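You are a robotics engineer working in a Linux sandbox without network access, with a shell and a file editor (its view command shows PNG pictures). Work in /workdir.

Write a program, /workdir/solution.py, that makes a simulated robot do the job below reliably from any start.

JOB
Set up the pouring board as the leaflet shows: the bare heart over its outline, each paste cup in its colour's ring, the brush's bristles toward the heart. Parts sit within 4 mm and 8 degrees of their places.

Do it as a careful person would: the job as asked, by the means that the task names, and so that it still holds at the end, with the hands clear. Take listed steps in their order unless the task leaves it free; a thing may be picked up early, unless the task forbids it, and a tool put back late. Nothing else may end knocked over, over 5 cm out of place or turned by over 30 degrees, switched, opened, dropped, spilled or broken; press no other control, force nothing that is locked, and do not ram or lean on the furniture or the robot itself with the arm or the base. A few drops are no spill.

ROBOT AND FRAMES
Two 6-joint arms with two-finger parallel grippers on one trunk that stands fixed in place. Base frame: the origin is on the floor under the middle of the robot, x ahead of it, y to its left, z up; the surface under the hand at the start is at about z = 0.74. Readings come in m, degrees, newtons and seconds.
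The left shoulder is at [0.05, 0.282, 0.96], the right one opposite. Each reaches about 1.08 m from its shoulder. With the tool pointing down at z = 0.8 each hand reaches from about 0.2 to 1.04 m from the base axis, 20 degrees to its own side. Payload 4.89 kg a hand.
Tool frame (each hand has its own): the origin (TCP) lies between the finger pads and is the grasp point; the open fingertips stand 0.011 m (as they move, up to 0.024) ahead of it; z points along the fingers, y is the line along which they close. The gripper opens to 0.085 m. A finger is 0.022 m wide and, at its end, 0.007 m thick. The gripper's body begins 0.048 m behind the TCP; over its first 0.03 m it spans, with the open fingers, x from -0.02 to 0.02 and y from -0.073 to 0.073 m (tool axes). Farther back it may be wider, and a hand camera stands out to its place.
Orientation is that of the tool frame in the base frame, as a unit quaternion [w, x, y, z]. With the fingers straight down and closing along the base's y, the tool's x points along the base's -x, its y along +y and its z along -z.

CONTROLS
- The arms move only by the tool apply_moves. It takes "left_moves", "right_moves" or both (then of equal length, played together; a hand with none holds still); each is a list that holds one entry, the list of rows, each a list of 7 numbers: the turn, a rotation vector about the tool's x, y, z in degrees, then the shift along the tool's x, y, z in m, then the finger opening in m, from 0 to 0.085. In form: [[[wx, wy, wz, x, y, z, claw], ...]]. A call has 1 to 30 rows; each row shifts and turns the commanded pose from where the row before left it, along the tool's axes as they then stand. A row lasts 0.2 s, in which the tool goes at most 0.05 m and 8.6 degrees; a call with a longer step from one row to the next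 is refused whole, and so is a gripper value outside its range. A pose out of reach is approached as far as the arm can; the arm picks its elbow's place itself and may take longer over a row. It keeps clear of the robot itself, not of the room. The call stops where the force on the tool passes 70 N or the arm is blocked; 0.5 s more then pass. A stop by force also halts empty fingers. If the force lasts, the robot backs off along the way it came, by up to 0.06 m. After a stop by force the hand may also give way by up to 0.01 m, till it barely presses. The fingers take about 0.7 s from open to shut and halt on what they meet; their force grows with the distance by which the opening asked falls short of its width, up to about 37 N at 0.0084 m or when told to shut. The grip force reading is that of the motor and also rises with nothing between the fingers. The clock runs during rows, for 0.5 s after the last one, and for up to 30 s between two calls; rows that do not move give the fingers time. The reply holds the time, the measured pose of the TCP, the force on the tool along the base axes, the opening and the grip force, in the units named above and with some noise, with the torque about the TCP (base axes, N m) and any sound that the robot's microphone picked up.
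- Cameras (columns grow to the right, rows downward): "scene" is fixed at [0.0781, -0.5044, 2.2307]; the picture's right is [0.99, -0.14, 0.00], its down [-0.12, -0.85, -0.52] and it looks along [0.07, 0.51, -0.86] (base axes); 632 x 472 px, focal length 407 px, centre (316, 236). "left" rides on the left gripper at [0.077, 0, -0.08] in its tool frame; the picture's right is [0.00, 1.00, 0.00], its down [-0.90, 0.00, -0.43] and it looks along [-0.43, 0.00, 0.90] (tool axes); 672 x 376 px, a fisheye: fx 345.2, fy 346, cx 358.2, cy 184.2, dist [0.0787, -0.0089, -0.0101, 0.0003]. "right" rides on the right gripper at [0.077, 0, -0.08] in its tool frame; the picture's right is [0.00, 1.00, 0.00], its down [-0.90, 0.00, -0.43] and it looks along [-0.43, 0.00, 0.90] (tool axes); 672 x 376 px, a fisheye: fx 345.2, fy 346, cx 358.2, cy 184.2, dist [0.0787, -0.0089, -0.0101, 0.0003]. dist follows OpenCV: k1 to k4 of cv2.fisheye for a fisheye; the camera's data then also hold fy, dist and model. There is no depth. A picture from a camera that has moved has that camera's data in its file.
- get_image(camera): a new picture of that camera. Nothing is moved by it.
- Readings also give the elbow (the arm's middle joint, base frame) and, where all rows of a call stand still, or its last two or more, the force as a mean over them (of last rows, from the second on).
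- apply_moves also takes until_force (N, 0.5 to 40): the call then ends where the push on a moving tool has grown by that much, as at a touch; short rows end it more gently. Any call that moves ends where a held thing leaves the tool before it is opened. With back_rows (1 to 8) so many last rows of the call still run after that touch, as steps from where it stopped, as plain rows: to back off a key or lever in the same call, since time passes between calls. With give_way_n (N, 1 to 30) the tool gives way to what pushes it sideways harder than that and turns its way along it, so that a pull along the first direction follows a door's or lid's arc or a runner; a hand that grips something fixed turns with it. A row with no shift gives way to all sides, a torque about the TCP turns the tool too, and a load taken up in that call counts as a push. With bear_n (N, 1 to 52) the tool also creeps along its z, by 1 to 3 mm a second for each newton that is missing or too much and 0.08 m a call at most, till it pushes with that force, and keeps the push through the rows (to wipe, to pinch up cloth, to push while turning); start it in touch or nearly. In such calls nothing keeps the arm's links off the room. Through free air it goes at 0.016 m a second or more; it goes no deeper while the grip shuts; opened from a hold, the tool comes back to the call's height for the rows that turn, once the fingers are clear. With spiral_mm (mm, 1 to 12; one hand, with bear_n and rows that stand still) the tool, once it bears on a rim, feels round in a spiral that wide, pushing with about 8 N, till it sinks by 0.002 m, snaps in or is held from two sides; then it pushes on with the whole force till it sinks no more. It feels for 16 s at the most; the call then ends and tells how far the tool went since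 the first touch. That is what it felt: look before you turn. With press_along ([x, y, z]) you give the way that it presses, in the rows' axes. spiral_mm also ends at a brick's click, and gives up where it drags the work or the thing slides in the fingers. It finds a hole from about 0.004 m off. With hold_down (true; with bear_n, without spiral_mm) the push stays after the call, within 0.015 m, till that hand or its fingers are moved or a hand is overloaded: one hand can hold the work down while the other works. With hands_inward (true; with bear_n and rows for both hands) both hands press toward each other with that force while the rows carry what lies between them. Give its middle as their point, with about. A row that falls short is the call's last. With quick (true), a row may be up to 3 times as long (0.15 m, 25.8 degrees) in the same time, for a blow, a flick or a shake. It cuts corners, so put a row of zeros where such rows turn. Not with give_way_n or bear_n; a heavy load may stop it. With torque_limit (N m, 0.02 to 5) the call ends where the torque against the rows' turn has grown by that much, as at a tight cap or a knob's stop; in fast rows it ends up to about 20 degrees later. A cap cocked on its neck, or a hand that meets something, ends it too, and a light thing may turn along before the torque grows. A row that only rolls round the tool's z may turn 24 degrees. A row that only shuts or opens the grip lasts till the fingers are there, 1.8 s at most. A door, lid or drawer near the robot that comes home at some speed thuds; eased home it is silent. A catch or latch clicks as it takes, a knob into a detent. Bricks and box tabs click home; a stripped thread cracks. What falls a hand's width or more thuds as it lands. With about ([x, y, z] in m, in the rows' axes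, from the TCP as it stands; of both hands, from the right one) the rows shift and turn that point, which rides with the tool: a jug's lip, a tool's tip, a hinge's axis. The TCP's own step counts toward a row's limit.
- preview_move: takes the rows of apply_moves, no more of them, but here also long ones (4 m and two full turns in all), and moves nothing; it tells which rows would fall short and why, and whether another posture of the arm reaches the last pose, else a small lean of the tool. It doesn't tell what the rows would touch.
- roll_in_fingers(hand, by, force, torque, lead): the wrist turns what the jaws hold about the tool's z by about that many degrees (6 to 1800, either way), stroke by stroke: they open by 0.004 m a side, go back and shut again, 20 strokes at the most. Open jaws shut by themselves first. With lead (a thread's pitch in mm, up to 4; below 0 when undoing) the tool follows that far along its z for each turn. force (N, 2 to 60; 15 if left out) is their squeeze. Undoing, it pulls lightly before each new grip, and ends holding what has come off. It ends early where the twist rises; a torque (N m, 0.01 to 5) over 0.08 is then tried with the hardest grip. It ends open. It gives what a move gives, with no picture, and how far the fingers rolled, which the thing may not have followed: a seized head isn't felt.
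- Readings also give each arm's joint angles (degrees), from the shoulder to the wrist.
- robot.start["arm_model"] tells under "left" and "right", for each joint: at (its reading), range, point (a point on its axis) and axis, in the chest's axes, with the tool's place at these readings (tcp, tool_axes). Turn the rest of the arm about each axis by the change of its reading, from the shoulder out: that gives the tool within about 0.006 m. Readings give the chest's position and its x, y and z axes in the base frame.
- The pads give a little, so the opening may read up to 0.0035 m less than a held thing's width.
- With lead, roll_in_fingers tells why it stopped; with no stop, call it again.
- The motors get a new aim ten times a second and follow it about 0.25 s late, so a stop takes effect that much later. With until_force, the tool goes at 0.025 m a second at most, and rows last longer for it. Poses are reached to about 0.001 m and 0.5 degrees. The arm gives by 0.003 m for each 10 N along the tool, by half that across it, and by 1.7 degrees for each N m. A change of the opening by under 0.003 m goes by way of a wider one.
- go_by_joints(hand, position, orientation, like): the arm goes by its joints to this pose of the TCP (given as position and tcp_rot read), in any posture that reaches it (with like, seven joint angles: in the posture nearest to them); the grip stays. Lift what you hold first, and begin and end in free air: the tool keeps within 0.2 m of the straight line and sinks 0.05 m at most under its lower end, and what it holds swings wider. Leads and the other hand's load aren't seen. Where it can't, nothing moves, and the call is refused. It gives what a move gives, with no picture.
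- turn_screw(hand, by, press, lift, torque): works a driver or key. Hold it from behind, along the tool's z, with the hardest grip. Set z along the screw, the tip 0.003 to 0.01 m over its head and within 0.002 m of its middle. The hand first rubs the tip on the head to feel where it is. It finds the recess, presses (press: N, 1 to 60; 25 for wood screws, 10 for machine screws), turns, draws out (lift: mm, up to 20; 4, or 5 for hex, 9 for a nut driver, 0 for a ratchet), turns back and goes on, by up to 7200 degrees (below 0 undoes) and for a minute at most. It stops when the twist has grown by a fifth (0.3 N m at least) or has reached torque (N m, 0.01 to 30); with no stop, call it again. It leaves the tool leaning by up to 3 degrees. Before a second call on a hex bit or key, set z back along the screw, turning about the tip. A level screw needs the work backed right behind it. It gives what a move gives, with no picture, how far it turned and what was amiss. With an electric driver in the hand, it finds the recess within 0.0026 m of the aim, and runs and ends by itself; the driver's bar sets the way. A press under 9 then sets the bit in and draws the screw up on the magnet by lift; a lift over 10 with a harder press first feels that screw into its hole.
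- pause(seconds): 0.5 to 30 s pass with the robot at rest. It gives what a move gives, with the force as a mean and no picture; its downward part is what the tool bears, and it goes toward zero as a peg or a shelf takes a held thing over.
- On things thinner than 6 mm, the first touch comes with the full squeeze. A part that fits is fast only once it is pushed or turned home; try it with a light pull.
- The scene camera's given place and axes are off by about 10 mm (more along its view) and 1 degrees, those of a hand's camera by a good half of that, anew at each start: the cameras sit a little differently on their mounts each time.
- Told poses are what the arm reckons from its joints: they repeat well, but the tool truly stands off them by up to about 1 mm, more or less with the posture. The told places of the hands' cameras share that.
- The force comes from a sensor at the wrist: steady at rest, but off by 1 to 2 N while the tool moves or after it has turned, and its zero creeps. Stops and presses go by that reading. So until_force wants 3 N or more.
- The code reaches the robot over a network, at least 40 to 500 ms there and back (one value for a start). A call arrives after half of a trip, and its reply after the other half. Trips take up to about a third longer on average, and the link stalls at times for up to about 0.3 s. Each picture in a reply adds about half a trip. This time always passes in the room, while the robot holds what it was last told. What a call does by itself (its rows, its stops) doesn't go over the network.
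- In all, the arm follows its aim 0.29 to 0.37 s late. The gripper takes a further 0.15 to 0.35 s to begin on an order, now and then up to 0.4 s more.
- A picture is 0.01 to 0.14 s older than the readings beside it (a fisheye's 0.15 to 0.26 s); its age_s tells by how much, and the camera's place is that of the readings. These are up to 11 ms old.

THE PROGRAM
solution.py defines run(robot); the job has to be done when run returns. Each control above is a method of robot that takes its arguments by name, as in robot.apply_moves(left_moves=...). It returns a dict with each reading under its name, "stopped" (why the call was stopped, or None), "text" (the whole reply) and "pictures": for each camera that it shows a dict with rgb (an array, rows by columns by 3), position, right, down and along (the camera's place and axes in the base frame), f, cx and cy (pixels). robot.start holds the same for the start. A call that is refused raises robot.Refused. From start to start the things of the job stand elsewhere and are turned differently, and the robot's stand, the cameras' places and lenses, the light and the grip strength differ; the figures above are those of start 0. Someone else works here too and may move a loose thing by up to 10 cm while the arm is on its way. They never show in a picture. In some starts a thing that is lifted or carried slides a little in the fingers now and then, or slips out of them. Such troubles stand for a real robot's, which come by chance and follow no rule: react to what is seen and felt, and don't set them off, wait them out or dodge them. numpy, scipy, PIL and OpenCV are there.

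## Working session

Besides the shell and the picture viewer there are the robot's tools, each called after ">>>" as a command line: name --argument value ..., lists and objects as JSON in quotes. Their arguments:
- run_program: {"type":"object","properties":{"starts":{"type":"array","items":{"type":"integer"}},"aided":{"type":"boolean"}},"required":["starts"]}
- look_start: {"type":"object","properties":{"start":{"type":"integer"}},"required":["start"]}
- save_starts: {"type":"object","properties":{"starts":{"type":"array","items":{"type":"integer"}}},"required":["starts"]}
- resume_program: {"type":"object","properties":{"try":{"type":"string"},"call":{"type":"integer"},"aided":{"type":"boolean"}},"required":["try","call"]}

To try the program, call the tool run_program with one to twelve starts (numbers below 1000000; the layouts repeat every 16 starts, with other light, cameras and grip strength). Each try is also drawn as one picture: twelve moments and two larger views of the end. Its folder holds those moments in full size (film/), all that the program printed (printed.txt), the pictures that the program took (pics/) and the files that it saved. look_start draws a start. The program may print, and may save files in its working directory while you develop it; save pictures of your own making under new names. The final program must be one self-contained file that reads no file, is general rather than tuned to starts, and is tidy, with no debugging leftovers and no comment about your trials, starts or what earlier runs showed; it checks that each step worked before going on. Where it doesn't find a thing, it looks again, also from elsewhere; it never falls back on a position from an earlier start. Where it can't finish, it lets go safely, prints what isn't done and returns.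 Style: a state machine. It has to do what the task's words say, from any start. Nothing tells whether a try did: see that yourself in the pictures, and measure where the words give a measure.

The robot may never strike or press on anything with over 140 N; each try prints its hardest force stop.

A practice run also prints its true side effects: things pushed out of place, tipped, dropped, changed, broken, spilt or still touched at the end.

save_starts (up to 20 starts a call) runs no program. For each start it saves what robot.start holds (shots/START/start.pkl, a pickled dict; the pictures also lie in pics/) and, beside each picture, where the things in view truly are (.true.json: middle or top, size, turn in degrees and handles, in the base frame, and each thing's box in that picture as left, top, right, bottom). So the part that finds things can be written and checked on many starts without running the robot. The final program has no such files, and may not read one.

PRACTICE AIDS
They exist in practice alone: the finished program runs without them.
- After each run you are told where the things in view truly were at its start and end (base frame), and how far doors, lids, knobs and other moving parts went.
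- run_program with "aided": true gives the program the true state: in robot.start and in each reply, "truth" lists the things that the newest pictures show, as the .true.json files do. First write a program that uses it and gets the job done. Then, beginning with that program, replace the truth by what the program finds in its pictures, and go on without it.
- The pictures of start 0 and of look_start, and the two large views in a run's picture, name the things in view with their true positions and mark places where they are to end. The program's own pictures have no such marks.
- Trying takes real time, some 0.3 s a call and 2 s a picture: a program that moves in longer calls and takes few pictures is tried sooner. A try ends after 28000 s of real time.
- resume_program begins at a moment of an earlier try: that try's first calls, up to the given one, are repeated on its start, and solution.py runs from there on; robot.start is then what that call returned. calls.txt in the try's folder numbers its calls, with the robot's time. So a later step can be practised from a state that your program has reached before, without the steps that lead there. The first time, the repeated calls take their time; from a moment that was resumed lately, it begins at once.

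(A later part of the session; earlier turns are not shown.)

```bash
cd /workdir; cat src/70_job.py
```

```text
# ---------------------------------------------------------------------------------------------
# The job
# ---------------------------------------------------------------------------------------------

SURVEY_SPOTS = {"right": [(0.42, -0.22), (0.78, -0.22)],
                "left": [(0.42, 0.15), (0.76, 0.15), (0.76, 0.48), (0.42, 0.48)]}
SEARCH_SPOTS = list(product((0.7, 0.48, 0.92), (-0.15, 0.15, 0.42)))
SWINGS = np.array([0, 60, -60]) * DEG
TALLEST = TABLE_Z + 0.115
SQUEEZE = 0.009
MOST_TRIES, MOST_AIMS, MOST_TROUBLES = 9, 6, 25


class State(Enum):
    SURVEY = auto()
    CALIBRATE = auto()
    SEARCH = auto()
    PLAN = auto()
    APPROACH = auto()
    GRASP = auto()
    CARRY = auto()
    AIM = auto()
    SET_DOWN = auto()
    CHECK = auto()
    INSPECT = auto()
    RECOVER = auto()
    FINISH = auto()
    END = auto()


class Job:
    """The state machine.  Each state is the method of its name, which returns the next state."""

    def __init__(self, robot):
        self.robot = robot
        self.hands = [Hand(robot, "right"), Hand(robot, "left")]
        self.scene = Scene()
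        self.views = []
        self.move, self.last_seen = None, None
        self.holding, self.dropped = False, False
        self.tries, self.aims, self.troubles = Counter(), 0, 0

    def run(self):
        state = State.SURVEY
        while state is not State.END:
            try:
                state = getattr(self, state.name.lower())()
            except (Trouble, self.robot.Refused) as trouble:
                print(f"{state.name}: {trouble}")
                self.troubles += 1
                if state is State.FINISH:
                    state = State.END
                else:
                    hopeless = self.troubles > MOST_TROUBLES or not self.scene.mapped
                    state = State.FINISH if hopeless else State.RECOVER
        undone = [part.name for part in self.scene.parts if part.seat is None]
        print("Not done: " + ", ".join(undone) if undone else "The pouring board is set up.")

    # States ----------------------------------------------------------------------------------

    def survey(self):
        """Look over the table from above and find the board and the leaflet."""
        scene = self.scene
        for lean in (-8 * DEG, 10 * DEG):
            for hand in self.hands:
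                for x, y in SURVEY_SPOTS[hand.side]:
                    hand.go(pointing((x, y, 1.08), 0, lean))
                    self.views.append(hand.look())
                hand.go(hand.home)
            for thing, view in product((scene.board, scene.leaflet), self.views[::-1]):
                if thing.pose is None:
                    scene.locate(thing, [view], 0.5)
            if scene.board.pose is not None and scene.leaflet.pose is not None:
                return State.CALIBRATE
        raise Trouble("the board and the leaflet are not both to be seen")

    def calibrate(self):
        """Learn how each camera sits from views all round the board."""
        scene = self.scene
        for distance in (0.29, 0.25, 0.33):
            views = [self.look_at(hand, scene.board.outline(), distance, swing * DEG)
                     for hand in self.hands for swing in (-100, -50, 0, 50, 100)]
            self.views += filter(None, views)
            if calibrate(self.views, scene.board, [hand.mount for hand in self.hands]) > 0.7:
                scene.locate(scene.leaflet, self.views)
                return State.SEARCH
        raise Trouble("the views of the board do not agree")

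    def search(self):
        """Find what is missing, from ever more places; the likeliest place comes first."""
        scene = self.scene
        found = State.INSPECT if self.dropped else State.PLAN
        if scene.complete(self.views):
            return found
        likely = self.last_seen if scene.mapped else scene.holder.pose if scene.missing()[0] in scene.tools else None
        near = [] if likely is None else [(likely[:2, 3], swing) for swing in SWINGS]
        for places in (near, [(spot, swing) for swing in (0, 70 * DEG) for spot in SEARCH_SPOTS]):
            for spot, swing in places:
                views = self.look_over((*spot, TABLE_Z + 0.05), 0.28, [swing])
                self.views += views
                if views and scene.complete(self.views):
                    return found
            if scene.mapped and all(self.find_fallen(thing) for thing in scene.missing()):
                return found
        print("Not found: " + ", ".join(thing.name for thing in scene.missing()))
        return State.FINISH

    def plan(self):
        """Choose the next move in the leaflet's order, by way of stops where there is no direct one."""
        choices = self.scene.next_choices()
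        if not choices:
            return State.INSPECT
        for stops, (part, seat) in product(range(3), choices):
            move = self.tries[part] < MOST_TRIES and self.first_move(part, part.pose, seat, stops)
            if move:
                self.move = move
                self.tries[part] += 1
                part.tried += [move.take.grasp, move.leave.grasp]
                return State.APPROACH
        print(f"No way is left to move the {choices[0][0].name}.")
        return State.FINISH

    def approach(self):
        """Come to the part in stages, looking at each whether it is still where it was."""
        hand, part, take = self.move.hand, self.move.part, self.move.take
        self.park(self.other(hand))
        hand.grip(take.approach[0][1])
        self.travel(hand, take.hover)
        solids, change = self.scene.solids(part), np.eye(4)
        for stage, (pose, _) in enumerate(take.approach):
            if stage and hand.feel(change @ pose):
                raise Trouble(f"the fingers met something on the way to the {part.name}")
            sight = track([hand.look()], part, part.pose, 0.004 if stage else 0.012, solids=solids)
            if stage == 0 and sight.sure:
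                change, part.pose = part.gripped(sight.pose) @ inverse(part.gripped(part.pose)), sight.pose
                hand.go(change @ pose, 0.4)
            elif not part.stays(sight, part.pose) and (stage == 0 or sight.seen > 0.3):
                raise Trouble(f"the {part.name} is not where it was")
        take.tilting = [(change @ pose, gap) for pose, gap in take.tilting]
        return State.GRASP

    def grasp(self):
        hand, part, grip, take = self.move.hand, self.move.part, self.move.grip, self.move.take
        if grip.grazing:
            hand.feel(raised(hand.pose, -2 * GRAZE), 0.001)
        hand.grip(max(grip.width - SQUEEZE, 0))
        if not hand.holds(take.tilting[0][1] if take.tilting else grip.width):
            raise Trouble(f"the fingers did not shut on the {part.name}")
        self.holding, self.aims, part.seat = True, 0, None
        if take.tilting:
            hand.follow([pose for pose, _ in spread(take.tilting, 0.006)[1:]])
        hand.go(raised(hand.pose, part.lift), 0.4)
        return State.CARRY

    def carry(self):
        hand, part = self.move.hand, self.move.part
        self.check_hold()
        self.travel(hand, raised(self.move.leave.grasp, part.lift), 0.8)
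        self.check_hold()
        part.pose = hand.pose @ inverse(self.move.grip.pose)
        return State.AIM

    def aim(self):
        """See how the part lies in the fingers and where its seat is, and aim anew from that."""
        move, scene = self.move, self.scene
        hand, part, other = move.hand, move.part, self.other(move.hand)
        self.aims += 1
        views = [] if part is scene.heart else [hand.look()]
        if part.flat:
            views += filter(None, [self.look_at(other, part.outline(), 0.28, face=part.face(), alone=False)])
            self.park(other)
        if views:
            board = scene.board_in(views)
            sight = track_held(views, part, part.pose, hand.pose)
            if sight.unanimous:
                part.pose = sight.pose
                move.grip.pose = inverse(part.pose) @ hand.pose
            if move.seat is not None:
                move.target = board @ move.seat
        if self.aims > MOST_AIMS or not self.choose_leave(move.target):
            raise Trouble(f"the {part.name} cannot be set down as it is held")
        settled = close(hand.pose, raised(move.leave.grasp, part.lift), 0.012, 5 * DEG)
        return State.SET_DOWN if settled else State.CARRY

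    def set_down(self):
        """Lower the part till it is felt to sit, and only then let go."""
        hand, part, leave = self.move.hand, self.move.part, self.move.leave
        over, under = raised(leave.grasp, part.lift), raised(leave.grasp, 0 if leave.tilting else -0.004)
        socketed = part.socket > 0.005 and (self.move.seat is not None or part in self.scene.tools)

        def perched():
            return hand.pose[2, 3] - leave.grasp[2, 3] > (max(0.005, 0.45 * part.socket) if socketed else 0.009)

        hand.go(over, 0.4)
        hand.go(raised(leave.grasp, part.socket + 0.008), 0.3)
        hand.feel(under, 0.002)
        self.check_hold()
        if perched() and socketed:
            hand.seek_hole(part.spiral)
            hand.feel(raised(hand.pose, under[2, 3] - hand.pose[2, 3]), 0.002)
            self.check_hold()
        if perched():
            hand.go(raised(hand.pose, over[2, 3] - hand.pose[2, 3]), 0.3)
            return State.CARRY
        if leave.tilting:
            hand.follow([pose for pose, _ in spread(leave.tilting[::-1], 0.004)[1:]])
        if part.nestle is not None:
            hand.go(self.move.target @ part.nestle @ inverse(self.move.target) @ hand.pose, 0.04)
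        hand.grip(leave.approach[-1][1])
        self.holding, part.pose = False, self.move.target
        for pose, _ in leave.approach[-2::-1]:
            hand.go(pose, 0.4)
        return State.CHECK

    def check(self):
        """See where the part has come to rest, with a second look where the first leaves doubt."""
        move, scene = self.move, self.scene
        hand, part, found = move.hand, move.part, False
        first = [] if part is scene.heart else [hand.look()]
        for swing in (0, 1) if part.flat else (None, 0, 1):
            view = first[0] if swing is None else self.look_at(hand, part.outline(), 0.24, swing, part.face())
            found |= view is not None and scene.judge(part, [*first, view] if part.flat else [view], move.seat)
            if found and (move.seat is None or part.seat is not None):
                break
        if not found:
            raise Trouble(f"the {part.name} is not where it was left")
        self.move = None
        return State.PLAN

    def inspect(self):
        """Look over the board after a fall and at the end; what has left its place is moved again."""
        scene, self.dropped = self.scene, False
        covered = [] if scene.heart.seat is None else scene.risers
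        views = [self.look_at(hand, scene.board.outline(), 0.32) for hand in self.hands]
        for part in [part for part in scene.parts if part.seat is not None and part not in covered]:
            seat, found = part.seat, False
            for view in sorted(filter(None, views), key=lambda view: view.slant(part.pose[:3, 3])):
                if not found or part.seat is None:
                    found |= scene.judge(part, [view], seat)
            if not found:
                print(f"INSPECT: the {part.name} is not to be seen in its place")
                self.tries[part] += 1
                self.lose(part)
                return State.SEARCH if self.tries[part] <= MOST_TRIES else State.FINISH
        return State.PLAN if scene.next_choices() else State.FINISH

    def recover(self):
        """After trouble, put a part that is still held down elsewhere, or else back off and look for it."""
        move = self.move
        if move is None:
            return State.SEARCH
        if self.holding and move.hand.holds(move.grip.width):
            move.seat, self.aims = None, 0
            return State.CARRY if any(map(self.choose_leave, self.scene.stops(move.part))) else State.FINISH
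        if self.holding:
            move.part.pose, self.dropped = move.hand.pose @ inverse(move.grip.pose), True
        self.move = None
        self.lose(move.part)
        self.let_go(move)
        return State.SEARCH

    def finish(self):
        """Put down whatever is still held and bring both hands clear."""
        if self.holding:
            self.move.hand.feel(raised(self.move.hand.pose, -0.25), 0.01)
            self.let_go(self.move)
        for hand in self.hands:
            self.park(hand)
        return State.END

    # Steps that the states share --------------------------------------------------------------

    def other(self, hand):
        return self.hands[hand is self.hands[0]]

    def obstacles(self, hand):
        load = [self.move.part] if self.holding and hand is self.move.hand else []
        return [*self.scene.obstacles(*load), self.other(hand).body()]

    def way_to(self, hand, end, gap=TRAVEL_GAP):
        laden = self.holding and hand is self.move.hand
        balls = laden_balls(self.move.part, self.move.grip) if laden else gripper_balls(hand.opening)
        floor = TALLEST if self.scene.missing() else TABLE_Z
        return route(hand, hand.pose, end, balls, self.obstacles(hand), floor, gap)

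    def travel(self, hand, end, pace=1.0):
        legs = self.way_to(hand, end) or self.way_to(hand, end, TRAVEL_GAP / 2)
        if legs is None:
            raise Trouble(f"the {hand.side} arm has no clear way")
        for pose, long_way in legs:
            if long_way or not close(hand.pose, pose, 0.002, DEG):
                hand.go(pose, pace, long_way)

    def park(self, hand):
        if not close(hand.pose, hand.home, 0.02, 5 * DEG):
            self.travel(hand, hand.home)

    def look_at(self, hand, points, distance, swing=0.0, face=None, alone=True):
        """A view of the points from that hand, or None where it can get to no good place for it."""
        if alone:
            self.park(self.other(hand))
        unknown = [slab(TALLEST)] if self.scene.missing() else []
        for pose in vantages(hand, points, distance, swing, face, self.obstacles(hand), unknown)[:8]:
            if self.way_to(hand, pose):
                with suppress(OutOfReach):
                    self.travel(hand, pose)
                    hand.grip(OPEN)
                    return hand.look(self.other(hand).body())
        return None

    def look_over(self, place, distance, swings):
        """Views of a place on the table, one for each swing, from the nearer hand if it can."""
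        around = circle(0, 0, 0.3 * distance, 8)[0] + place
        near, far = sorted(self.hands, key=lambda hand: abs(hand.shoulder[1] - place[1]))
        views = [self.look_at(near, around, distance, swing) or self.look_at(far, around, distance, swing)
                 for swing in swings]
        return list(filter(None, views))

    def find_fallen(self, thing):
        """Look closely at what might be the thing after a fall; return whether it is found."""
        for guess in self.scene.leads(thing, self.views)[:3] if thing.tumbles else []:
            views = self.look_over((guess @ thing.middle)[:3, 3], 0.25, SWINGS)
            if len(views) > 1:
                self.scene.confirm(thing, views, guess)
            if thing.pose is not None:
                return True
        return False

    def first_move(self, part, source, seat, stops):
        """The first of the moves that bring a part from source to its seat with so many stops, or None.

        A fallen part may first have to be laid down anew, and a round one is stood up before it is seated.
        """
        scene = self.scene
        if stops:
            targets = [stop for stop in scene.stops(part) if part.lies(stop) == (stops > 1) <= part.lies(source)]
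        else:
            targets = [] if isinstance(part, Round) and part.lies(source) else [scene.board.pose @ seat]
        for target in targets:
            move = best_move(self.hands, part, source, target, scene.obstacles(part))
            if move and (not stops or any(self.first_move(part, target, seat, fewer) for fewer in range(stops))):
                move.seat = None if stops else seat
                return move
        return None

    def check_hold(self):
        if not self.move.hand.holds(self.move.grip.width):
            raise Trouble(f"the {self.move.part.name} has slipped out of the fingers")

    def choose_leave(self, target):
        """Choose how to leave the held part at the target; return whether there is a way."""
        move, hand = self.move, self.move.hand
        leaves = rate_stances(hand, move.part, target, move.grip, False, self.obstacles(hand))
        for leave in sorted(leaves, key=lambda leave: leave.cost + 8 * abs(leave.joints - hand.joints).sum())[:4]:
            if self.way_to(hand, raised(leave.grasp, move.part.lift)):
                move.leave, move.target = leave, target
                return True
        return False

    def let_go(self, move):
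        """Open the fingers and draw them back along their own axis, as far as the arm can."""
        hand = move.hand
        hand.grip(max(hand.opening, move.leave.approach[-1][1]))
        self.holding = False
        back = between(hand.pose, hand.pose @ shift(z=-0.05), 0.008)
        hand.play(back[np.cumprod(solve_arm(hand.side, back)[1]) > 0])

    def lose(self, part):
        self.last_seen, self.views = part.pose, []
        self.scene.forget(part)


def run(robot):
    Job(robot).run()
```

```bash
cd /workdir; cat src/40_things.py
```

```text
# ---------------------------------------------------------------------------------------------
# The things of the job
# ---------------------------------------------------------------------------------------------

BOARD_Z = 0.754
DISCS = [(-0.106, -0.030), (-0.044, -0.030), (-0.119, 0.037), (-0.031, 0.037)]
RINGS = {"silver": (0.062, 0.003), "gold": (0.132, 0.075), "red": (0.062, 0.075), "blue": (0.132, 0.003)}
COLOURS = {"silver": SILVER, "gold": GOLD, "red": RED, "blue": BLUE}
HEART_PLACE, BRUSH_PLACE, STICK_PLACE = (-0.075, -0.013), (0.070, -0.098), (0.132, -0.055)
LEANS = np.array([0, 15, -15, 30, -30, 42, -42, 54, -54]) * DEG
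FINGER_HALF, GRAZE = 0.011, 0.006


class Thing:
    """Something of known shape; its pose is None while it is not known.

    mark is a spot to look for first: its place, radius and contrast, and how many such to try;
    stray is by how many radii that spot may seem off its place.
    size is about its half length, grain the pixel step of a first search, near the distance under
    which a camera sees more than its shape is true to, and resting its pose but for place and heading.
    """
    grain, near, stray, tumbles = 3.5, 0.2, 0.55, ()
    resting = shift(z=TABLE_Z)

    def __init__(self, name):
        self.name, self.pose = name, None

    def turns(self, pose):
        """How far it may be turned about the vertical, either way, before it looks the same."""
        return np.pi

    def slack(self, pose, reach=0.0, swing=0.0):
        """The spans of a search and the spreads of a fit for the thing on its support."""
        turns = self.turns(pose)
        return (reach, reach, 0, 0, 0, min(swing, turns)), (0.01, 0.01, 0, 0, 0, min(0.1, turns))

    def restings(self, on_board):
        """The poses, but for place and heading, in which it may have come to rest on table or board."""
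        return [] if on_board else [self.resting]

    def has_room(self, pose, solids):
        return True

    def outline(self):
        """Some points on it, to aim a camera at."""
        points = self.edges(np.array([0.3, 0, 1]))[:, :3]
        return transform(self.pose, points[::1 + len(points) // 24])


def heart_outline(count=120):
    """Points on the heart's edge and their outward normals; the tip points along -y."""
    side, tip = 0.105, np.array([0, -0.082])
    along = (np.arange(count // 5) + 0.5) / (count // 5)
    arc = -np.pi / 4 + np.pi * (np.arange(3 * count // 10) + 0.5) / (3 * count // 10)
    normals = np.vstack([np.tile(unit(np.array([1.0, -1.0])), (len(along), 1)),
                         np.c_[np.cos(arc), np.sin(arc)]])
    points = np.vstack([tip + side * along[:, None] * unit(np.ones(2)),
                        tip + side * np.array([0.5, 1.5]) / np.sqrt(2) + side / 2 * normals[len(along):]])
    return tuple(np.pad(np.vstack([half, half[::-1] * [-1, 1]]), ((0, 0), (0, 1)))
                 for half in (points, normals))


class Board(Thing):
    """The frame lies in the middle of the top face."""
    size, grain = 0.17, 6
    resting = shift(z=BOARD_Z)
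    mark = ((*DISCS[3], 0.003), 0.021, DARK, 14)

    def edges(self, eye):
        line, normals = heart_outline(100)
        line, tangents = line + (*HEART_PLACE, 0), np.cross(UP, normals)
        edges = [edge_points(line + 0.0012 * outward, tangents, outward, eye, (*DARK[:4], 0.5))[k::2]
                 for k, outward in enumerate((normals, -normals))]
        edges += [silhouette(circle(x, y, 0.0203, 20), (0, 0.0035), eye, DARK, -0.0003) for x, y in DISCS]
        edges += [silhouette(circle(*RINGS[colour], 0.0214 if colour == "blue" else 0.0275, 28), (0, 0.012),
                             eye, contrast) for colour, contrast in COLOURS.items()]
        block = rectangle(np.subtract(STICK_PLACE, (0.0127, 0.0098)), np.add(STICK_PLACE, (0.0127, 0.0098)))
        return np.vstack([*edges, silhouette(block, (0, 0.028), eye, DARK)])

    def carries(self, pose):
        return self.pose is not None and (abs(inverse(self.pose) @ pose)[:2, 3] < (0.17, 0.115)).all()

    def fittings(self):
        """The solids of what stands on it."""
        x, y = STICK_PLACE
        solids = [box(self.pose, (x - 0.013, y - 0.01, 0), (x + 0.013, y + 0.01, 0.028))]
        solids += [box(self.pose, (x - 0.004, -0.109, 0), (x + 0.004, -0.087, 0.02)) for x in (0.03, 0.11)]
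        solids += [Cone(self.pose, *RINGS[colour], (0, 0.012), [0.022 if colour == "blue" else 0.028] * 2)
                   for colour in RINGS]
        return solids + [Cone(self.pose, *disc, (-0.01, 0.003), (0.02, 0.02)) for disc in DISCS]

    def solids(self):
        return [box(self.pose, (-0.17, -0.115, -0.014), (0.17, 0.115, 0)), *self.fittings()]


class Holder(Thing):
    """The stand on which brush and stick come; the frame lies on the table."""
    size, grain = 0.08, 4
    mark = ((0.06, 0.001, 0.012), 0.026, BROWN, 14)

    def edges(self, eye):
        base = silhouette(rectangle((-0.08, -0.032), (0.08, 0.004)), (0, 0.012), eye, BROWN)
        wing = silhouette(rectangle((0.044, 0.004), (0.08, 0.032)), (0, 0.012), eye, BROWN)
        return np.vstack([base[(base[:, 0] < 0.044) | (base[:, 1] < 0)], wing[wing[:, 1] > 0.005]])

    def solids(self):
        return [box(self.pose, (-0.08, -0.032, 0), (0.08, 0.004, 0.012)),
                box(self.pose, (0.044, 0.004, 0), (0.08, 0.032, 0.012)),
                box(self.pose, (0.049, 0.009, 0), (0.075, 0.029, 0.04)),
                *(box(self.pose, (x - 0.004, -0.024, 0), (x + 0.004, -0.002, 0.032)) for x in (-0.06, 0.02))]


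class Rest(Thing):
    """The block on which the heart comes; the frame lies on the table."""
    UNDER_HEART = level(0, 0.005, -0.0355, -8 * DEG)

    def solids(self):
        return [box(self.pose, (-0.045, -0.04, 0), (0.045, 0.04, 0.032))]

    def top(self):
        return transform(self.pose, list(product((-0.045, 0.045), (-0.04, 0.04), [0.032])))


class Leaflet(Thing):
    """The frame lies in the middle of the foot line, with y toward the wall."""
    FACE = turn(x=60 * DEG)
    size = 0.12
    resting = level(0, 0, TABLE_Z, -np.pi / 2)
    mark = (transform(FACE, (0.112, 0.05, 0)), 0.022, WOOD, 12)

    def turns(self, pose):
        return 25 * DEG

    def edges(self, eye):
        line, normals = heart_outline(30)
        printed = [((0.3 * line + (0.112, 0.047, 0), normals), WOOD),
                   (rectangle((0.083, 0.015), (0.186, 0.085), 0.015), (*DARK[:4], 0.5)),
                   (circle(0.153, 0.073, 0.0088, 10), RED), (circle(0.174, 0.073, 0.0088, 10), GOLD),
                   (circle(0.025, 0.08, 0.008, 10), RED), (circle(0.046, 0.076, 0.0075, 10), GOLD)]
        eye = transform(inverse(self.FACE), eye)
        return moved_edges(self.FACE, np.vstack([edge_points(line, np.cross(UP, normals), normals, eye, contrast)
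                                                 for (line, normals), contrast in printed]))

    def solids(self):
        """The leaflet itself, its neighbour to the left and the wall behind them."""
        face, ahead = self.FACE[:3, 2], np.array([1, 0, 0])
        return [Convex(self.pose, [((0, -0.002, 0), face), (0.215 * ahead, ahead), (-0.215 * ahead, -ahead),
                                   ((0, 0, 0.27), UP)]),
                Convex(self.pose, [((0, -0.03, 0), face), (-0.42 * ahead, ahead), ((0, 0, 0.3), UP)]),
                Convex(self.pose, [((0, 0.2, 0), (0, -1, 0))])]


# ---------------------------------------------------------------------------------------------
# The parts to be moved
# ---------------------------------------------------------------------------------------------

@dataclass
class Grip:
    """The tool's pose in a part's frame, the part's width there and how awkward that hold is.

    At a grazing grip the fingertips are down on what the part lies on.
    """
    pose: np.ndarray
    width: float
    cost: float = 0.0
    grazing: bool = False


def grazing_grip(frame, lean, width):
    """The grip from above on a thin part that lies on the plane z = 0 of a frame, along its x."""
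    corner = FINGER_HALF * abs(np.sin(lean))
    pose = pointing((0, 0, corner), 0, lean) @ shift(z=-fingertip(width))
    return Grip(frame @ pose, width, 2 * abs(lean), True)


@dataclass
class Stance:
    """How the tool takes a part where it rests, as (pose, opening) steps; backward, how it leaves it."""
    approach: list
    tilting: list = field(default_factory=list)
    cost: float = 0.0
    joints: np.ndarray = None

    @property
    def hover(self):
        return self.approach[0][0]

    @property
    def grasp(self):
        return (self.approach + self.tilting)[-1][0]


class Part(Thing):
    """A thing to be moved.

    seats are its places in the board's frame, and seat is the one it has been seen to sit in.
    socket is how deep it sinks into its seat, spiral how widely the seat is felt for, hover how far
    back the tool begins its approach, margins how much wider than the part the fingers are to take
    and to leave it, and play the spans of a search and the spreads of a fit for it in the fingers.
    A flat part shows the hand that holds it only its edge, so it is looked at from elsewhere.
    nestle is a last small move of the part in its seat, before the fingers open.

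    If it can be picked up after a fall, lying is its pose on its side but for place and heading.
    tumbles are the ways in which it may then be turned about its middle, give or take the wobble.
    """
    symmetries = [np.eye(4)]
    seat, nestle, lift, hover, spiral, flat = None, None, 0.03, 0.075, 0.004, False
    play = (0, 0.002, 0.02, 0, 0, 0), (0, 0.001, 0.01, 0, 0, 0)

    def __init__(self, name):
        super().__init__(name)
        self.tried = []

    @property
    def girth(self):
        """How high its middle is when it lies."""
        return (self.lying @ self.middle)[2, 3] - TABLE_Z

    def lies(self, pose):
        """Whether it has fallen over or down."""
        return pose[2, 2] < 0.7

    def has_room(self, pose, solids):
        return clearance(placed_balls(pose[None], self.balls()), solids)[0] > -0.007

    def could_rest(self, pose, solids):
        """Whether it would touch some of the solids at that pose, without being sunk into them."""
        balls = placed_balls(pose[None], self.balls())
        return clearance(balls, solids)[0] < 0.003 and room(balls[0, :, :3].mean(0), solids) > self.girth / 2 - 0.003

    def stances(self, pose, grip, taking):
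        """The ways to hold the part by this grip where it rests at pose."""
        opening, pose = grip.width + self.margins[not taking], self.gripped(pose)
        grasps = [raised(pose @ symmetry @ grip.pose, GRAZE * (grip.grazing and self.lies(pose)))
                  for symmetry in self.symmetries]
        return [Stance([(grasp @ shift(z=-back), opening) for back in (self.hover, 0.03, 0)]) for grasp in grasps]

    def gripped(self, pose):
        """The pose that it takes as the fingers shut on it."""
        return pose

    def stays(self, sight, pose):
        """Whether a sight, if only a weak one, bears out that the part is at pose."""
        leeway = (0.01, 8 * DEG) if sight.sure else (0.004, 5 * DEG)
        return sight.least > 0.42 and sight.seen > 0.15 and close(sight.pose, pose, *leeway)

    def face(self):
        """The direction from which it is seen best, if there is one."""
        return None

    def restings(self, on_board):
        return []

    def sits(self, pose, goal):
        """Whether the part at pose is well within the leeway of its place."""
        return apart(pose, goal) < 0.0028 and abs(wrap(yaw_of(pose) - yaw_of(goal))) < 4 * DEG


class Round(Part):
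    """A turned shape of (height, radius) points; the frame lies in its foot."""
    symmetries = [turn(z=spin * DEG) for spin in range(0, 360, 15)]
    size, grain, wobble = 0.03, 2.5, (12 * DEG, 12 * DEG, 12 * DEG)

    def __init__(self, name):
        super().__init__(name)
        (_, foot), (height, top) = self.profile[:2]
        tilt = np.arctan2(height, top - foot)
        self.lying = shift(z=TABLE_Z + foot * np.sin(tilt)) @ turn(y=tilt)
        self.middle = shift(z=0.55 * self.grip_height)
        self.tumbles = [turn(y=angle) for angle in (0, 20 * DEG, *(tilt + np.array([-36, -18, 0, 20]) * DEG))]
        self.tumbles += [turn(y=np.pi)] * (len(self.profile) == 2)

    def restings(self, on_board):
        return [shift(z=BOARD_Z if on_board else TABLE_Z)]

    def turns(self, pose):
        return 0 if abs(pose[2, 2]) > 0.99 else np.pi

    def sits(self, pose, goal):
        return apart(pose, goal) < 0.003 and abs(pose[2, 3] - goal[2, 3]) < 0.003

    def solids(self):
        return [Cone(self.pose, 0, 0, (low[0], high[0]), (low[1], high[1]))
                for low, high in zip(self.profile, self.profile[1:])]

    def balls(self):
        heights, radii = np.array(self.profile).T
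        return np.array([(r * np.cos(a), r * np.sin(a), z, 0.006)
                         for z in np.linspace(0.004, heights[-1] - 0.004, 5)
                         for r in [np.interp(z, heights, radii) - 0.005] for a in np.arange(8) * np.pi / 4])

    def grips(self):
        return [Grip(pointing((0, 0, self.grip_height), 0, lean), self.width, abs(lean) * (1.0 if lean > 0 else 1.1))
                for lean in LEANS]

    def fallen_grips(self):
        """Grips with the fingertips just past the axis, from all sides, to turn it over by stages."""
        grips = []
        for height, lean, side in product((0.6, 0.95), (36, 48, 60, 90, 120, 132, 144), (1, -1)):
            height *= self.grip_height
            radius = np.interp(height + np.array([-0.012, 0.012]), *zip(*self.profile)).max()
            pose = pointing((0, 0, height), 0, side * lean * DEG) @ shift(z=0.42 * radius - fingertip(2 * radius))
            grips.append(Grip(pose, 2 * radius, 20 * abs(height - self.middle[2, 3])))
        return grips


class Riser(Round):
    profile = [(0, 0.026), (0.04, 0.0195)]
    seats, socket = [shift(*disc) for disc in DISCS], 0.004
    grip_height, width, margins = 0.038, 0.046, (0.029, 0.016)
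    mark = ((0, 0, 0.04), 0.0195, PALE_BLUE, 16)

    def edges(self, eye):
        """Its closed end shows only from above; from elsewhere its mouth shows best."""
        wall = silhouette(circle(0, 0, 0.0257), (0, 0.04), eye, CLEAR, -0.0065)
        if eye[2] > 0.04 + 0.3 * np.hypot(*eye[:2]):
            return np.vstack([wall, silhouette(circle(0, 0, 0.0193), (0.0395, 0.04), eye, PALE_BLUE)])
        return np.vstack([wall[wall[:, 2] > 0], wire(circle(0, 0, 0.0256, 28), 0.0007, 0.001, eye, (*FAINT[:4], 0.6))])

    def top(self):
        return transform(self.pose, circle(0, 0, 0.0195)[0] + 0.04 * UP)


class PasteCup(Round):
    profile = [(0, 0.019), (0.057, 0.0275)]
    socket, near = 0.012, 0.3
    grip_height, width, margins = 0.052, 0.055, (0.025, 0.012)

    def __init__(self, colour):
        super().__init__(f"{colour} paste cup")
        self.seats = [shift(*RINGS[colour])]
        self.mark = ((0, 0, 0.055), 0.026, COLOURS[colour], 8)

    def edges(self, eye):
        """From above the rim tells most of where it is, and from the side or below the wall."""
        contrast, steep = self.mark[2], eye[2] > 0.057 + 0.3 * np.hypot(*eye[:2])
        wall = silhouette(circle(0, 0, 0.0188), (0, 0.054), eye, FAINT if steep else CLEAR, 0.0075)
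        radius, height = (0.0263, 0.0562) if contrast is SILVER else (0.0282, 0.0556)
        if eye[2] > 0.057:
            rim = silhouette(circle(0, 0, radius, 48), (height, 0.057), eye, contrast)
        else:
            rim = shaft([((0.0548, 0.057), (0.0268, 0.028), (DARK[0], *contrast[1:]))], eye, 32)
        return np.vstack([wall[wall[:, 2] < 0.05], rim])


class Dropper(Round):
    profile = [(0, 0.0165), (0.055, 0.0165), (0.066, 0.0105), (0.078, 0.0105), (0.098, 0.003)]
    seats, socket, hover = [shift(*RINGS["blue"])], 0.012, 0.09
    grip_height, width, margins = 0.054, 0.033, (0.027, 0.012)
    mark, stray = ((0, 0, 0.03), 0.016, BLUE, 8), 1.3

    def edges(self, eye):
        """The label's upper edge counts most, as the blue ring may lie against the rest of it."""
        label = shaft([((0.0146, 0.049), (0.0163, 0.0163), DEEP_BLUE)], eye, 48)
        lower = label[:, 2] < 0.0485
        label[lower, 6:] = BLUE
        label[lower, 10] = np.where(label[lower, 2] < 0.015, 0.3, 0.5)
        return np.vstack([label, silhouette(circle(0, 0, 0.0105, 16), (0.066, 0.078), eye, FAINT)])


class Brush(Part):
    """The frame lies in the middle, with the bristles toward -x."""
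    PIECES = [((-0.075, -0.064), (0.0027, 0.0035), DARK), ((-0.035, -0.009), (0.0037, 0.0037), DARK),
              ((-0.009, 0.0785), (0.0042, 0.0028), PLAIN)]
    IN_HOLDER = shift(-0.02, -0.013, 0.028)
    seats, socket, margins = [shift(*BRUSH_PLACE, 0.016)], 0.008, (0.027, 0.016)
    play = (0, 0, 0, 0, 0, 0), (0, 0.001, 0.0002, 0, 0, 0)
    size, grain = 0.08, 2
    mark = ((-0.022, 0, 0), 0.008, DARK, 0)
    lying, middle = shift(z=TABLE_Z + 0.004), shift(*mark[0])
    tumbles, wobble = [turn(y=tilt * DEG) for tilt in (0, 6, -6)], (0, 5 * DEG, 2 * DEG)

    def lies(self, pose):
        return pose[2, 3] < BOARD_Z + 0.009

    def edges(self, eye):
        axis = turn(y=np.pi / 2)
        return moved_edges(axis, shaft(self.PIECES, transform(inverse(axis), eye)))

    def solids(self):
        return [box(self.pose, (-0.08, -0.004, -0.004), (0.08, 0.004, 0.004))]

    def balls(self):
        return np.array([(x, 0, 0, 0.006) for x in np.linspace(-0.076, 0.076, 17)])

    def grips(self):
        return [Grip(pointing((0, 0, 0.0135 - 0.003 * abs(lean)), heading, lean), 0.008, abs(lean))
                for heading in (0, np.pi) for lean in LEANS[:7]]

    def fallen_grips(self):
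        return [grazing_grip(level(along, 0, -0.004, heading), lean, 0.008)
                for along in (0, 0.015, -0.02) for heading in (0, np.pi) for lean in LEANS[:3]]


class Stick(Part):
    """The frame lies in the lower end, with x across the flat side.

    Its round end cannot stand, so it is left leaning on one end of the slot with its foot close by.
    """
    nestle = shift(0.0012, 0, 0.0007) @ turn(y=1.2 * DEG)
    IN_HOLDER = shift(0.062, 0.019, 0.012)
    seats, socket, margins = [shift(*STICK_PLACE)], 0.028, (0.028, 0.018)
    lift, hover, spiral, flat = 0.038, 0.06, 0.002, True
    symmetries = [end @ turn(z=spin) for end in (np.eye(4), shift(z=0.114) @ turn(y=np.pi)) for spin in (0, np.pi)]
    play = (0, 0, 0.03, 0, 8 * DEG, 0), (0.002, 0.002, 0.01, 0, 0.1, 0)
    size, grain = 0.114, 1.5
    mark = ((0, 0, 0.057), 0.008, WOOD, 0)
    lying, middle = level(-0.057, 0, TABLE_Z + 0.001, np.pi / 2) @ turn(x=np.pi / 2), shift(z=0.008)
    tumbles, wobble = [turn(x=tilt * DEG) for tilt in (90, 83, 97)], (5 * DEG, 0, 2 * DEG)

    def slack(self, pose, reach=0.0, swing=0.0):
        """Upright in a slot it can only lean."""
        if self.lies(pose):
            return super().slack(pose, reach, swing)
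        return (0.002, 0.002, 0, 5 * DEG, 5 * DEG, 0), (0.001, 0.001, 0, 0.05, 0.05, 0)

    def sits(self, pose, goal):
        return apart(pose @ shift(z=0.057), goal) < 0.0032

    def face(self):
        return self.pose[:3, 1]

    def gripped(self, pose):
        return pose if self.lies(pose) else level(*transform(pose, 0.014 * UP)[:2], pose[2, 3], yaw_of(pose))

    def edges(self, eye):
        face = turn(x=np.pi / 2)
        return moved_edges(face, silhouette(stadium(0.114, 0.01), (-0.001, 0.001), transform(inverse(face), eye), TAN))

    def solids(self):
        return [box(self.pose, (-0.007, -0.003, 0), (0.007, 0.003, 0.114))]

    def balls(self):
        return np.array([(0, 0, z, 0.006) for z in np.linspace(0.005, 0.109, 12)])

    def grips(self):
        return [Grip(pointing((0, 0, 0.1), 0, lean), 0.002, abs(lean)) for lean in LEANS[:7]]

    def fallen_grips(self):
        """Lying flat it can be taken only by its edges, with the corners of the pads."""
        under = shift(0, -0.001, 0.1) @ turn(x=-np.pi / 2)
        return [grazing_grip(under @ turn(z=side * np.pi / 2), side * lean * DEG, 0.01)
                for side in (1, -1) for lean in (18, 28, 40)]


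class Heart(Part):
    """The frame lies in the middle, with the tip toward -y.

    It is too wide for the jaws, so it is pinched by an edge.  The gripper clears the table only with
    its fingers pitched down.  They jam on the edge at that pitch and, as they shut, tilt the heart
    about the far side of its support till it lies flat between them.
    """
    LOBE, RADIUS, HALF, BITE = np.array([0.0371, 0.0294, 0]), 0.0525, 0.0035, 0.028
    PITCHES = np.array([(16, 24), (16, 30), (22, 30), (22, 36), (28, 36), (22, 42), (28, 42)]) * DEG
    seats, socket, lift, flat = [shift(*HEART_PLACE, 0.0435)], 0.0, 0.025, True
    play = (0.015, 0, 0.015, 0, 10 * DEG, 0), (0.01, 0, 0.01, 0, 0.1, 0)
    size, grain = 0.085, 5
    resting = shift(z=TABLE_Z + 0.0355)
    mark = ((0, 0.008, 0), 0.06, WOOD, 5)

    def __init__(self, name, bearers):
        super().__init__(name)
        self.bearers = bearers

    def restings(self, on_board):
        return [shift(z=BOARD_Z + self.seats[0][2, 3]) if on_board else self.resting]

    def edges(self, eye):
        return silhouette(heart_outline(), (-self.HALF, self.HALF), eye, WOOD)

    def solids(self):
        square = self.pose @ level(0, -0.082, 0, np.pi / 4)
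        return [box(square, (0, 0, -self.HALF), (0.105, 0.105, self.HALF)),
                *(Cone(self.pose, side * self.LOBE[0], self.LOBE[1], (-self.HALF, self.HALF), [self.RADIUS] * 2)
                  for side in (-1, 1))]

    def balls(self):
        edge = heart_outline(40)[0]
        points = np.vstack([scale * edge[::skip] for scale, skip in ((0.96, 1), (0.7, 2), (0.4, 3))])
        return np.c_[points, np.full(len(points), 0.005)]

    def grips(self):
        spots = [(self.LOBE * [side, 1, 1] + self.RADIUS * np.array([np.cos(a), np.sin(a), 0]), a)
                 for side, angles in ((1, range(-45, 11, 11)), (-1, range(170, 226, 11)))
                 for a in np.array(angles) * DEG]
        spots += [((0.007 * np.cos(a), -0.071 + 0.007 * np.sin(a), 0), a) for a in np.arange(230, 311, 10) * DEG]
        return [Grip(pointing(spot, normal + np.pi, np.pi / 2) @ level(0, 0, self.BITE - fingertip(0.02), roll),
                     2 * self.HALF) for spot, normal in spots for roll in (np.pi / 2, -np.pi / 2)]

    def stances(self, pose, grip, taking):
        flat = pose @ grip.pose
        tip = level(*flat[:3, 3] + self.HALF * UP, np.arctan2(flat[1, 2], flat[0, 2])) @ shift(x=fingertip(0.02))
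        edge = transform(inverse(tip) @ pose, heart_outline(400)[0])
        bite = -edge[abs(edge[:, 1]) < 0.011, 0].min()
        tops = [thing.top() for thing in self.bearers if thing.pose is not None and apart(thing.pose, pose) < 0.1]
        if not tops:
            return []
        pivot = shift(transform(inverse(tip), np.vstack(tops))[:, 0].max(), 0, -2 * self.HALF)

        def jam(tilt, slant):
            """The tool with its upper fingertip on the tilted heart and its fingers slanted across the edge."""
            gap = bite * np.sin(slant) + 2 * self.HALF * np.cos(slant)
            fingers = pivot @ turn(y=tilt) @ inverse(pivot) @ turn(y=slant) @ shift(z=self.HALF - gap / 2)
            return tip @ fingers @ inverse(tip) @ flat, gap

        stances = []
        for tilt, pitch in self.PITCHES:
            tilting = [jam(part * tilt, (1 - part) * pitch) for part in np.linspace(0, 1, 7)]
            entry, opening = tilting[0][0], tilting[0][1] + 0.01
            outside = entry @ shift(z=-0.036)
            approach = [(raised(outside, 0.08), opening), (outside, opening), (entry, opening)]
            stances.append(Stance(approach, tilting, 2 * tilt + pitch))
        return stances
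```

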